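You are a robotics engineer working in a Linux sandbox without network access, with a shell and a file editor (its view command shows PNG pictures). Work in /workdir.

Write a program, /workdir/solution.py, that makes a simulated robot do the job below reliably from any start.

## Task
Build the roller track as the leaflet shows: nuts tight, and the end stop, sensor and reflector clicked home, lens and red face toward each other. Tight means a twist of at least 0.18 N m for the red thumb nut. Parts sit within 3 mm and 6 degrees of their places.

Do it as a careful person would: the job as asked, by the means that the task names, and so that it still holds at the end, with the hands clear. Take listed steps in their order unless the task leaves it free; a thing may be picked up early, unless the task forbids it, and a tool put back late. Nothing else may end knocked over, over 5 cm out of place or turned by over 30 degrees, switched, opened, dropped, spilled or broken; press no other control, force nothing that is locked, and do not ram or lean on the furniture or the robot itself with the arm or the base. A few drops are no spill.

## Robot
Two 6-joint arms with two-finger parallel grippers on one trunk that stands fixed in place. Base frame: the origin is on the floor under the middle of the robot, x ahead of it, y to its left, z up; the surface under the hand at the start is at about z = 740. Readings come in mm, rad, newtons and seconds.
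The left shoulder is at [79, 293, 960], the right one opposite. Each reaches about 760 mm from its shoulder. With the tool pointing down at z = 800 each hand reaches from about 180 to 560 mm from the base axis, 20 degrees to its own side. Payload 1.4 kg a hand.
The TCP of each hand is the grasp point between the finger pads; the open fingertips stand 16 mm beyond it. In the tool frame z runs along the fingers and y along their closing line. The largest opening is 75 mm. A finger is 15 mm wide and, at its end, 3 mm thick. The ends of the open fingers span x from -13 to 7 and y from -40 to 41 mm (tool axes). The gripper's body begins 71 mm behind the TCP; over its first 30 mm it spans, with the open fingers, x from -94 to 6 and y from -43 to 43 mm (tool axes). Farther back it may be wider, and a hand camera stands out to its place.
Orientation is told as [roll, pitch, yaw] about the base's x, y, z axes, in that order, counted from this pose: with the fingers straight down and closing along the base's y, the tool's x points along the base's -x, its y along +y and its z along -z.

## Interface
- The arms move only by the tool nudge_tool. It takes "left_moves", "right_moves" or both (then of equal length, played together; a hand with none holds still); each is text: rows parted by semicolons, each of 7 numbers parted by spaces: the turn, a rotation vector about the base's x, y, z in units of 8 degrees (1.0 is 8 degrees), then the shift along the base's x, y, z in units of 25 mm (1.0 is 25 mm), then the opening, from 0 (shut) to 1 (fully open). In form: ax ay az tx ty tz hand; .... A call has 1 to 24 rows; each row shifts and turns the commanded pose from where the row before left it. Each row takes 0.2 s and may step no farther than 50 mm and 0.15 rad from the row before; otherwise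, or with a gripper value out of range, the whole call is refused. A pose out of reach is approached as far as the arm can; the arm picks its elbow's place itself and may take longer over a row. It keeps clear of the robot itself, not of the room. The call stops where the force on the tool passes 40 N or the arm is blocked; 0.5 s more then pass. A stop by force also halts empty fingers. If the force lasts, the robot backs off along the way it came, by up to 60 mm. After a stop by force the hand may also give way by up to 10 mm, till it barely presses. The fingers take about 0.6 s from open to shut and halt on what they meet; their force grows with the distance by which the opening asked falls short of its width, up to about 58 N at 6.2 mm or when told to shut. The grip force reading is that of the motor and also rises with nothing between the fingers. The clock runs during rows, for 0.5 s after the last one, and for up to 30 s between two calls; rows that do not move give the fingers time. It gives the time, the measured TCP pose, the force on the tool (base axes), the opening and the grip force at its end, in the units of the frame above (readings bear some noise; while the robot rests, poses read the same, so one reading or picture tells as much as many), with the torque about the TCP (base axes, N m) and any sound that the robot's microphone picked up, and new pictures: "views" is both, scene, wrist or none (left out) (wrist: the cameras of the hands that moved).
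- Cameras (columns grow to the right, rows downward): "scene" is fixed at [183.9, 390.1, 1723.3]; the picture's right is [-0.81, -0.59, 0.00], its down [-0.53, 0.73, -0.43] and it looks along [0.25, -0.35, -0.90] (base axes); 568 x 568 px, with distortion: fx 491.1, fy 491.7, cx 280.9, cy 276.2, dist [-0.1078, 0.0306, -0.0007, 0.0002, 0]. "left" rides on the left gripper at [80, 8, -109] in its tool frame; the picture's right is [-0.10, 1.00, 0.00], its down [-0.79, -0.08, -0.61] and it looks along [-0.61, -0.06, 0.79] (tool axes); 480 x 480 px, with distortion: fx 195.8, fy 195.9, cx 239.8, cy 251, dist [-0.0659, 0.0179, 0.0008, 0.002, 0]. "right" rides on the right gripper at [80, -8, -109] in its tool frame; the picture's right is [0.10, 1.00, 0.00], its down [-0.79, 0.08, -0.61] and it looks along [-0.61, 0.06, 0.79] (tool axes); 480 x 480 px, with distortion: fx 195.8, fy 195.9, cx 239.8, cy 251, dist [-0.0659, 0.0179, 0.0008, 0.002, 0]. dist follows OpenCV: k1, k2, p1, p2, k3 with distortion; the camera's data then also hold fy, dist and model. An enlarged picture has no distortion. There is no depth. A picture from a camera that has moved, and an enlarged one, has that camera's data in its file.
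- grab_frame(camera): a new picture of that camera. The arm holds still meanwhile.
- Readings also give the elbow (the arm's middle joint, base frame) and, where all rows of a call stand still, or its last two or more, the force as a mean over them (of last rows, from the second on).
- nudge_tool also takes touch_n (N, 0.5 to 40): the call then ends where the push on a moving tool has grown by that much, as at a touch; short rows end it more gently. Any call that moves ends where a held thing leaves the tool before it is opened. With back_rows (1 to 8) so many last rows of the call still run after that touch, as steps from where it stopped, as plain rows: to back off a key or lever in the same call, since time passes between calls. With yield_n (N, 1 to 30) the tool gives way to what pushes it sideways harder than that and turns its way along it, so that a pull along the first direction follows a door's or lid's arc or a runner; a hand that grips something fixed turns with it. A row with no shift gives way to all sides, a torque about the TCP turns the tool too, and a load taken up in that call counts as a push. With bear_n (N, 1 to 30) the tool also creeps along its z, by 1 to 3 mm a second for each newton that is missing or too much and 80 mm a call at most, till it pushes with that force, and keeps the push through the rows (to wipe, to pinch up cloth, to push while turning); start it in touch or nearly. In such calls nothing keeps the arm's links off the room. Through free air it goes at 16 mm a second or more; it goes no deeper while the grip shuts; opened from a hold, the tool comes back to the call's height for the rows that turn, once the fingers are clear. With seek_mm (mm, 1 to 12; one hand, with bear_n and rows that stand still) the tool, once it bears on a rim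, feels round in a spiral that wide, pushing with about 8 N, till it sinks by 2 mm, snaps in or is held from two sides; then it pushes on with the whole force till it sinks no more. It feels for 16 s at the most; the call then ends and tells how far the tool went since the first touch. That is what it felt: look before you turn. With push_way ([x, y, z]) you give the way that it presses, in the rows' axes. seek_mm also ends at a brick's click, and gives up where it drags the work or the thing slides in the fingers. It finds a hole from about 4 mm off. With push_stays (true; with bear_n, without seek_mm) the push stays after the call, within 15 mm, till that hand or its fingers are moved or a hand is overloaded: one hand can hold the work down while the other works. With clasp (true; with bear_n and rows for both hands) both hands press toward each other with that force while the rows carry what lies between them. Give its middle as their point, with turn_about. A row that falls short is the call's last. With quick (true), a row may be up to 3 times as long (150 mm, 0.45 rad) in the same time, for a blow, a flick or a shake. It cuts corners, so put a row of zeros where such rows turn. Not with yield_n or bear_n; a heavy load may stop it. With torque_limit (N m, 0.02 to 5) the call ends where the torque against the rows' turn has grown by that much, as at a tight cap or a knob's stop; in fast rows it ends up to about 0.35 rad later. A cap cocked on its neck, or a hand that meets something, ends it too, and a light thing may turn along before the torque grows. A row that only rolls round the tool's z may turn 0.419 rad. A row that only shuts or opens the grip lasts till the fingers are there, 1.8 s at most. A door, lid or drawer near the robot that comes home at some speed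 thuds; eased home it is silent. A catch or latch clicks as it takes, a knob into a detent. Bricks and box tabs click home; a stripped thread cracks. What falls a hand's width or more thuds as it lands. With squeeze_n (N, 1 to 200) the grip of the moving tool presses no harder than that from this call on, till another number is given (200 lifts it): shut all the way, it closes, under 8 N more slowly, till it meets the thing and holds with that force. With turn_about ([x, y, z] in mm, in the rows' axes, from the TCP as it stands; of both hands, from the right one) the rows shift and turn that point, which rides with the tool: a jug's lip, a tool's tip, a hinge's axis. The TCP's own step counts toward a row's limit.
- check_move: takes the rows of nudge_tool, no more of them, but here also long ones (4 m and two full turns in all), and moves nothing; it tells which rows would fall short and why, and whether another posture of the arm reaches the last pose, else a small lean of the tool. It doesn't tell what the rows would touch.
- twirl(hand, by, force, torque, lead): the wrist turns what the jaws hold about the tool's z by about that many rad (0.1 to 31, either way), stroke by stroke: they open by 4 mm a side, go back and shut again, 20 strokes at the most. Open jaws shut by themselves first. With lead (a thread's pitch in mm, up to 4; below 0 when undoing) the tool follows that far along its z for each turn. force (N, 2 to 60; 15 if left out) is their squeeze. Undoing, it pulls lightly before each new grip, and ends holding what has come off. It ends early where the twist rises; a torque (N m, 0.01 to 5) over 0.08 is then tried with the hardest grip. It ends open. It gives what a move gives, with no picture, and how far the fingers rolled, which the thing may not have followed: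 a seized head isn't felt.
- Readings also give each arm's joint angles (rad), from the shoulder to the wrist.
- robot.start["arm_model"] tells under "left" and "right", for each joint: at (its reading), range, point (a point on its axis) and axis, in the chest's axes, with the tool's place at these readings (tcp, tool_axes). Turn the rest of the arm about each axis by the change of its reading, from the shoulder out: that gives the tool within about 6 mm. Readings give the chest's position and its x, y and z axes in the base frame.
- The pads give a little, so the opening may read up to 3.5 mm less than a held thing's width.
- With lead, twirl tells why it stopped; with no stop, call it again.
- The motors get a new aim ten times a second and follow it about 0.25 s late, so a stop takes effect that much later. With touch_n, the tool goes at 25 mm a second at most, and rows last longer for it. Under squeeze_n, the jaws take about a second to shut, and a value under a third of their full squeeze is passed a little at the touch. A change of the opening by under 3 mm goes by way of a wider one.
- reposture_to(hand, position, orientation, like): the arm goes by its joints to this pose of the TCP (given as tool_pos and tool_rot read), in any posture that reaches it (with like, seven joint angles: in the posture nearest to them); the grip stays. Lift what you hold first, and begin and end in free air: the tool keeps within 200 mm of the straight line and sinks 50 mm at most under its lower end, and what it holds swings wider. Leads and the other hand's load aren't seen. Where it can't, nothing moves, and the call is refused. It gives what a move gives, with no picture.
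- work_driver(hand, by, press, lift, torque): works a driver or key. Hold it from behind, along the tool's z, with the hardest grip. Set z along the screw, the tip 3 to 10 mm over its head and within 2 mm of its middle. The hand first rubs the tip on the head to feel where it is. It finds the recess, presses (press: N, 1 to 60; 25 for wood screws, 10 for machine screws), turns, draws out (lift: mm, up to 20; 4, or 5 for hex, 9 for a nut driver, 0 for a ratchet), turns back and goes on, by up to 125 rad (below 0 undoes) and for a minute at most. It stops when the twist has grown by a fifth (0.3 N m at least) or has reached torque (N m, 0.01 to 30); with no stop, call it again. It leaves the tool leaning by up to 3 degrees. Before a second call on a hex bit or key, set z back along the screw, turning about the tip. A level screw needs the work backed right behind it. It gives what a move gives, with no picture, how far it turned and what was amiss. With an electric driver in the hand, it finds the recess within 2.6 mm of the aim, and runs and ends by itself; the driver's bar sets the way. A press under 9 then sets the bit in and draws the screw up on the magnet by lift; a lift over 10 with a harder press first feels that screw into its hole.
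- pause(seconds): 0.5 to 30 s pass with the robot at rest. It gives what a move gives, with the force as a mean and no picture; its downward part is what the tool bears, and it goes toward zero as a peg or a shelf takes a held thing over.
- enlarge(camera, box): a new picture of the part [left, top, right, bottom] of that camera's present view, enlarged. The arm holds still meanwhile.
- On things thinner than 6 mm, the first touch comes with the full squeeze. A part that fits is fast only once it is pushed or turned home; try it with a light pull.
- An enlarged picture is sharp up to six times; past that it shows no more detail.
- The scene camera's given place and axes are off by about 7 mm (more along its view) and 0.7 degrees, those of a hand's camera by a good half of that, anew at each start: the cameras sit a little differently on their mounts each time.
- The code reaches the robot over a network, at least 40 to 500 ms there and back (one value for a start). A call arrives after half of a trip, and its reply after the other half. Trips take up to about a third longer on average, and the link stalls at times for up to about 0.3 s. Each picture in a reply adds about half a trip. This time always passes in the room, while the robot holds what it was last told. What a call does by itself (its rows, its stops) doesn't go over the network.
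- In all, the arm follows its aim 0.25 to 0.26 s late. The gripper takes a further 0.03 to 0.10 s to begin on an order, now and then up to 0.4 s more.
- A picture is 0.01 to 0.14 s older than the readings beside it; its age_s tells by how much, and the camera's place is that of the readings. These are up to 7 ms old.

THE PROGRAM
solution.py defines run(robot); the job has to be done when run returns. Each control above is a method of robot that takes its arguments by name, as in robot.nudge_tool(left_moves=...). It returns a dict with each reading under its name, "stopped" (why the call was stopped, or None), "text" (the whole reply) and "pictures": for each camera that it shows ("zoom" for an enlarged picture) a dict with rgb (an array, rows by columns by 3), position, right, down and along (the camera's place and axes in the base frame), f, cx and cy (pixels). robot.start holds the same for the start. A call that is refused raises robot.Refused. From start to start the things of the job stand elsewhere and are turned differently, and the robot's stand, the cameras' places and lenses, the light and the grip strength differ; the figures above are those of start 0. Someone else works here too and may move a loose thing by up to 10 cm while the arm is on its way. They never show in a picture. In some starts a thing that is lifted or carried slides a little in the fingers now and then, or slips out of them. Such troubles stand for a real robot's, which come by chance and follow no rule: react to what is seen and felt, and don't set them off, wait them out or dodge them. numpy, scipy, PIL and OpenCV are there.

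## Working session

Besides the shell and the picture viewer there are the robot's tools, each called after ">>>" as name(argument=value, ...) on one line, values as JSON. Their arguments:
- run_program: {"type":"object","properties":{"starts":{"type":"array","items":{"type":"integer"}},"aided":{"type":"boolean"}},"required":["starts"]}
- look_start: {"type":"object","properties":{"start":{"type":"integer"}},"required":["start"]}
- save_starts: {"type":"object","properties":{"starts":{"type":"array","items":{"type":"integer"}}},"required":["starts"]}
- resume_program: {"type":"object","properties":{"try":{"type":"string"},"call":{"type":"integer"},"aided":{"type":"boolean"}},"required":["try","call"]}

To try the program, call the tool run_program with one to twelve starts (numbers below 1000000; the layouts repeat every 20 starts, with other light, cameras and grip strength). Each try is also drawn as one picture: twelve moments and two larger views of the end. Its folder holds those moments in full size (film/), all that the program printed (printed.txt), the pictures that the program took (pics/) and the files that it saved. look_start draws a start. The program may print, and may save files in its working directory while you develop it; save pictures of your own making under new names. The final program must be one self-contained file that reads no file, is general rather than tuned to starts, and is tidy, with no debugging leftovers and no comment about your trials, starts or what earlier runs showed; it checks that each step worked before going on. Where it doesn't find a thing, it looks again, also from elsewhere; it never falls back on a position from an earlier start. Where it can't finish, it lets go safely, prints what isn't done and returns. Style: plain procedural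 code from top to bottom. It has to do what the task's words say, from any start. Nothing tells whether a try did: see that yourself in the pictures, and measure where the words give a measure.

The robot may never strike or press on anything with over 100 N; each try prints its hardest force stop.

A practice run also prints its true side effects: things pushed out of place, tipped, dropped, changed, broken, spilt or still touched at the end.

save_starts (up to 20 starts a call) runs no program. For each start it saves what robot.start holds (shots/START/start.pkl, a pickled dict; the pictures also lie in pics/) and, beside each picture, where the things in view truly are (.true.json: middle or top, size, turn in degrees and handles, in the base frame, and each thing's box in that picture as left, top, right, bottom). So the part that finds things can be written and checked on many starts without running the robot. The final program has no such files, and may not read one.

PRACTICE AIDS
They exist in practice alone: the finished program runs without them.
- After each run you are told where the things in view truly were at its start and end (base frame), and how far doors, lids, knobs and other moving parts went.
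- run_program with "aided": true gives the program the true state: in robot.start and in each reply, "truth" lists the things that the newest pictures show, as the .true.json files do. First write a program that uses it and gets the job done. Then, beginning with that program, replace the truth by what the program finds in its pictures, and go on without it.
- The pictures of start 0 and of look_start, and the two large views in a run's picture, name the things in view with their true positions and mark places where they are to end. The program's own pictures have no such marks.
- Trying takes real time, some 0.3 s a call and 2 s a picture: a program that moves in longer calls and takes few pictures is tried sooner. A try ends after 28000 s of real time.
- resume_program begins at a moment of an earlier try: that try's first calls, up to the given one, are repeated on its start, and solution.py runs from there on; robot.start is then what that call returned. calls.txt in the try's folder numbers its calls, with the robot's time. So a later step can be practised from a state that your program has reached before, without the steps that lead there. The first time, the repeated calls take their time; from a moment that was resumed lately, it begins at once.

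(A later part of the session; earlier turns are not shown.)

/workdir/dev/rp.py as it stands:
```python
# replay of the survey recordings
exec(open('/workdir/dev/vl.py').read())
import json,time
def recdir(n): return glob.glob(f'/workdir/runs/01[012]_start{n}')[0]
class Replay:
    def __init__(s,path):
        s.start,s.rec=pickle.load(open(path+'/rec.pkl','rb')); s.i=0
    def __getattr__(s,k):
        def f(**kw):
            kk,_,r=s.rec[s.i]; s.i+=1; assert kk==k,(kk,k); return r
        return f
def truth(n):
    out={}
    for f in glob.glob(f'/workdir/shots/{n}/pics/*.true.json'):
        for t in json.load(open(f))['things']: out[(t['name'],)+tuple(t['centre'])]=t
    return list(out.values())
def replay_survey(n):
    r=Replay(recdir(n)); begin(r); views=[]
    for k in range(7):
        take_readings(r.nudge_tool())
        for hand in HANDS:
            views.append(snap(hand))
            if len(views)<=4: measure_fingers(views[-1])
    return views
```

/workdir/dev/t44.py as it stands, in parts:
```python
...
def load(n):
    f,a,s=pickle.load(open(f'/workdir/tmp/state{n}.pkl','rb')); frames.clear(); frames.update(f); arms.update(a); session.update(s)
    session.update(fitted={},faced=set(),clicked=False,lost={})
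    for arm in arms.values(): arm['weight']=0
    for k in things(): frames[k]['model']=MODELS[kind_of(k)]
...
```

View /workdir/runs/046_start167/film.png

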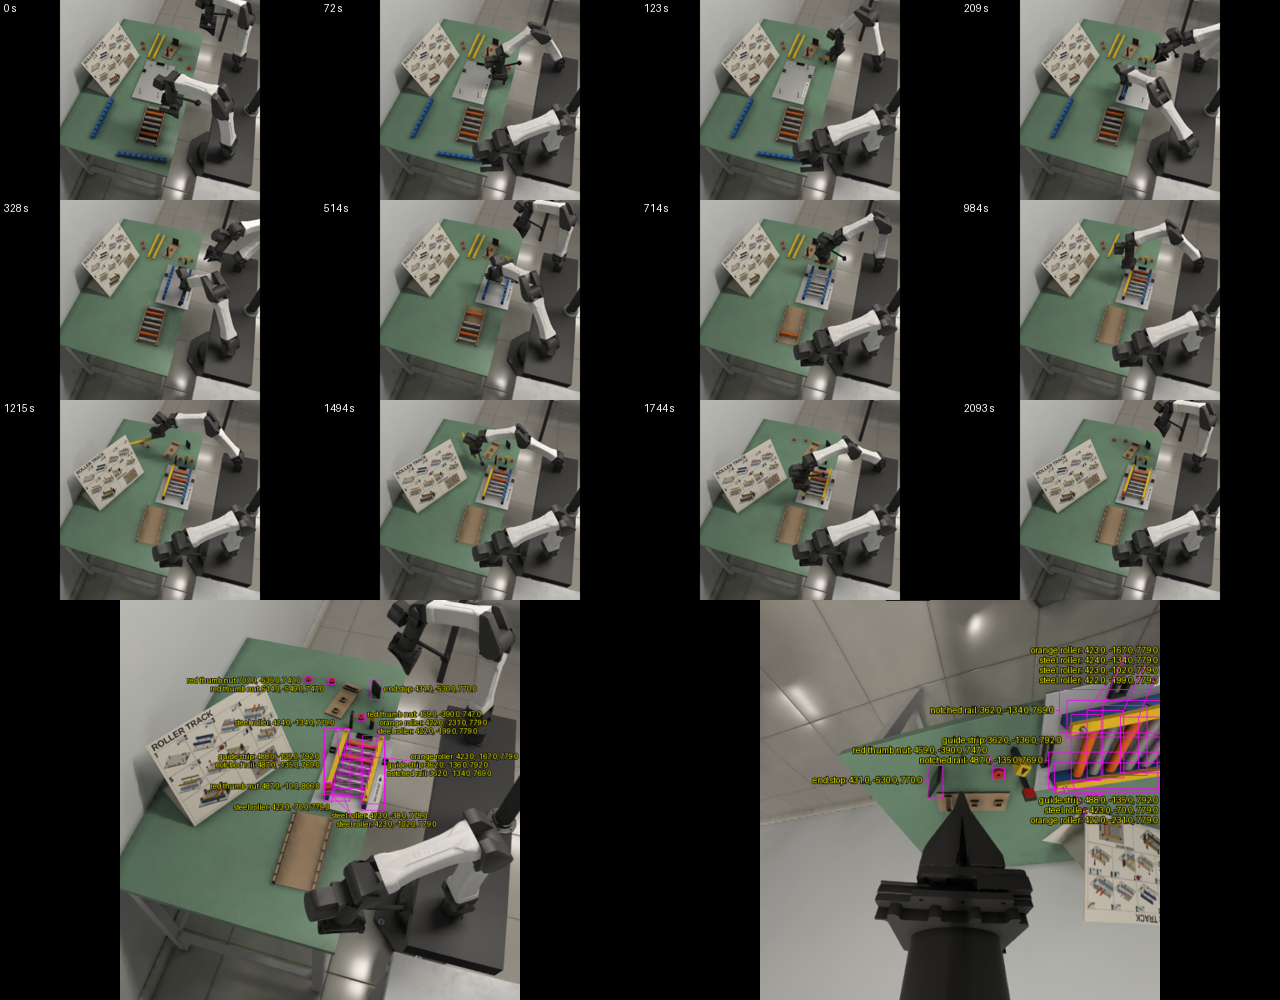

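```bash
cd /workdir && python - <<'E'
import cv2, numpy as np, glob, os
R='runs/046_start167/pics/'
fs=[1091,1094,1102,1110,1121,1129,1136,1144,1155,1163,1176,1185]
ims=[]
for n in fs:
    f=glob.glob(R+f'{n}_*.png')[0]; im=cv2.imread(f)
    im=cv2.resize(im,(480,480)) if 'zoom' in f else cv2.resize(im[110:350,120:360],(480,480),interpolation=cv2.INTER_CUBIC)
    ims.append(cv2.putText(im,os.path.basename(f),(5,20),0,0.6,(0,0,255),2))
cv2.imwrite('tmp/m.png',np.vstack([np.hstack(ims[i:i+4]) for i in (0,4,8)]))
fs=sorted(glob.glob(R+'*_right.png'),key=lambda f:int(os.path.basename(f).split('_')[0]))
import json
print(json.load(open(fs[-1][:-4]+'.json')))
calls=[l.split() for l in open('runs/046_start167/calls.txt')]
a=[int(c[0]) for c in calls if 990<float(c[1])<1260]; print(a[0],a[-1])
sel=[f for f in fs if a[0]+20<=int(os.path.basename(f).split('_')[0])<=a[-1]+40]
print(len(sel))
ims=[cv2.putText(cv2.resize(cv2.imread(f),(300,300)),os.path.basename(f),(5,20),0,0.5,(0,0,255),2) for f in sel][:36]
ims+=[np.zeros_like(ims[0])]*(-len(ims)%6)
cv2.imwrite('tmp/m2.png',np.vstack([np.hstack(ims[i:i+6]) for i in range(0,len(ims),6)]))
E
cat dev/t44.py | head -60; sed -n 1,30p dev/top.py
```

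```text
{'position': [530.9, -113.4, 900.1], 'right': [-0.7731, -0.6321, 0.0514], 'down': [-0.3362, 0.4773, 0.8119], 'along': [-0.5378, 0.6103, -0.5816], 'f': 195.8, 'cx': 239.8, 'cy': 251.0, 'fy': 195.9, 'dist': [-0.0659, 0.0179, 0.0008, 0.002, 0], 'model': 'radial', 'age_s': 0.024}
620 755
40
# offline dry run of the whole plan on the surveyed layouts
exec(open('/workdir/dev/rp.py').read())
def load(n):
    f,a,s=pickle.load(open(f'/workdir/tmp/state{n}.pkl','rb')); frames.clear(); frames.update(f); arms.update(a); session.update(s)
    session.update(fitted={},faced=set(),clicked=False,lost={})
    for arm in arms.values(): arm['weight']=0
    for k in things(): frames[k]['model']=MODELS[kind_of(k)]
def setpose(name,T): frames[name].update(parent='table',pose=inverse(where('table'))@T)
MSG=[]
def desc(hand,grip,T,how='held'):
    G=T@grip[how]; return f"{hand[0]}{grip['pitch']}{'t' if grip['width']==25.8 else ''}/{strain(hand,G):.1f}"
def make_out(name): pass
def teleport(hand,T):
    a=arms[hand]; a['read']=joints_for(hand,T)-a['offsets']; a['play']=np.zeros(6); a['wobble']=np.zeros(6)
def take_up(hand,name,grip):
    MSG.append(f"{name}:"+desc(hand,grip,where(name),'taken')+('' if np.allclose(grip['taken'],grip['held']) else 'LEAN%.0f'%np.degrees(np.linalg.norm(gap(grip['taken'],grip['held'])[3:]))))
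    teleport(hand,raised(hand,where(name)@grip['taken'],25)); frames[name].update(parent=hand,pose=inverse(grip['held'])); arms[hand].update(holds=name,grip=grip)
def set_down(hand,pose):
    name=arms[hand]['holds']; arms[hand]['holds']=None
    MSG.append('park(%.0f,%.0f,%.0f%s)%s;'%(*pose[:2,3],pose[2,3]-where('table')[2,3],'' if pose[2,2]>.99 else ' tilt%.0f'%np.degrees(np.arccos(pose[2,2])),desc(hand,arms[hand]['grip'],pose)))
    if 0.7<pose[2,2]<0.999: pose=shift(*pose[:2,3],where('table')[2,3]+9*(kind_of(name) in ROLLERS))@rot_z(yaw_of(pose))
    elif 0.05<abs(pose[2,2])<0.999:
        tilt=rot_x(90*np.sign(pose[2,1])); pose=shift(*pose[:2,3],where('table')[2,3]-lowest_of(name,tilt))@rot_z(yaw_of(pose))@tilt
    setpose(name,pose)
def drag(hand,name,tool,way,length):
    stick=arms[hand]['holds']
    MSG.append('%s:%s%d@%.0f/%.1f;'%(name,'rake' if stick else 'drag',length,np.degrees(np.arccos(-tool[2,2])),strain(hand,tool))); setpose(name,shift(*(length-6*bool(stick))*way)@where(name))
    teleport(hand,raised(hand,shift(*length*way)@tool,40))
def draw_plate(goal): setpose('plate',goal)
def dry_fit(name,places):
    kind=kind_of(name)
    try:
        endings = holds(name, [where('plate') @ place for place in places], final_grips(name), 'held', ENTRIES[kind][1] + 10, 30)
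        hand=fetch(name,endings); grip=arms[hand]['grip']; arms[hand]['holds']=None
        place=min(places,key=lambda p:strain(hand,where('plate')@p@grip['held'])); MSG.append('-> '+desc(hand,grip,where('plate')@place))
        if not holdable(name,where('plate')@place,grip,'held'): MSG.append('!!!COLLIDES')
    except Trouble as e:
        MSG.append('!!!'+str(e)); place=places[0]
        for a in arms.values(): a['holds']=None
    frames[name].update(parent='plate',pose=place); session['fitted'][name]=place
    return place
if __name__=='__main__':
  for n in map(int,sys.argv[1:]):
    load(n); t=time.time(); MSG.clear()
    try: bring_plate()
    except Trouble as e: MSG.append('!!!'+str(e)); setpose('plate',plate_goal())
    print('L',n,'plate',where('plate')[:2,3].round(),*[m for m in MSG if '!' in m or 'drag' in m],len(MSG)); worst=0
    for kind,places in leaflet():
        MSG.clear()
        if kind=='strip' and not any(kind_of(x)=='strip' for x in session['fitted']):
            try: gather_nuts()
            except Trouble as e: MSG.append('!!!'+str(e))
            if MSG: print('    GATHER',' '.join(MSG), [round(reach_to(where(x)[:3,3])) for x in things('nut')]); MSG.clear()
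        name=next_part(kind,places[0]); dry_fit(name,places)
        if kind=='nut' and max(len(turning_range(h,name)) for h in HANDS)<80: MSG.append('!range%d'%(2.5*max(len(turning_range(h,name)) for h in HANDS)))
        m=' '.join(MSG)
        if len(MSG)>5 or '!' in m or re.search(r'/(2.[3-9]|3\.)',m) or len(sys.argv)==2: print('    ',m)
    print('     %.0f s'%(time.time()-t),flush=True)
def top(extra=(),size=(1200,800)):
    im=np.full((size[1],size[0],3),255,np.uint8); k=0.8
    P=lambda p:np.round(np.c_[size[0]/2-k*p[:,1],size[1]-k*p[:,0]]).astype(np.int32)
    c=frames['table']['model']['solids'][0]['corners']; cv2.polylines(im,[cv2.convexHull(P(apply(where('table'),c)))],True,(0,160,0),1)
    for h in HANDS:
        for r in (530,704): cv2.circle(im,tuple(P(np.array([[60,300*SIDE[h]]]))[0].tolist()),int(r*k),(220,220,220),1)
    for name in things():
        for s in frames[name]['model']['solids']:
            pts=apply(where(name),s['corners'])
            if 'planes' in s: cv2.polylines(im,[cv2.convexHull(P(pts))],True,(60,60,60),1)
            else: cv2.line(im,*[tuple(x.tolist()) for x in P(pts)],(0,0,200) if 'nut' in name else (120,120,120),max(1,int(2*k*s['radius'])))
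        if frames[name]['parent'] not in('cradle',): cv2.putText(im,name,tuple(P(where(name)[None,:3,3])[0].tolist()),0,0.45,(200,0,0),1)
    for model,T,col in extra:
        for p in P(apply(T,model['points'][::3])): cv2.circle(im,tuple(p.tolist()),1,col,-1)
    return im
```

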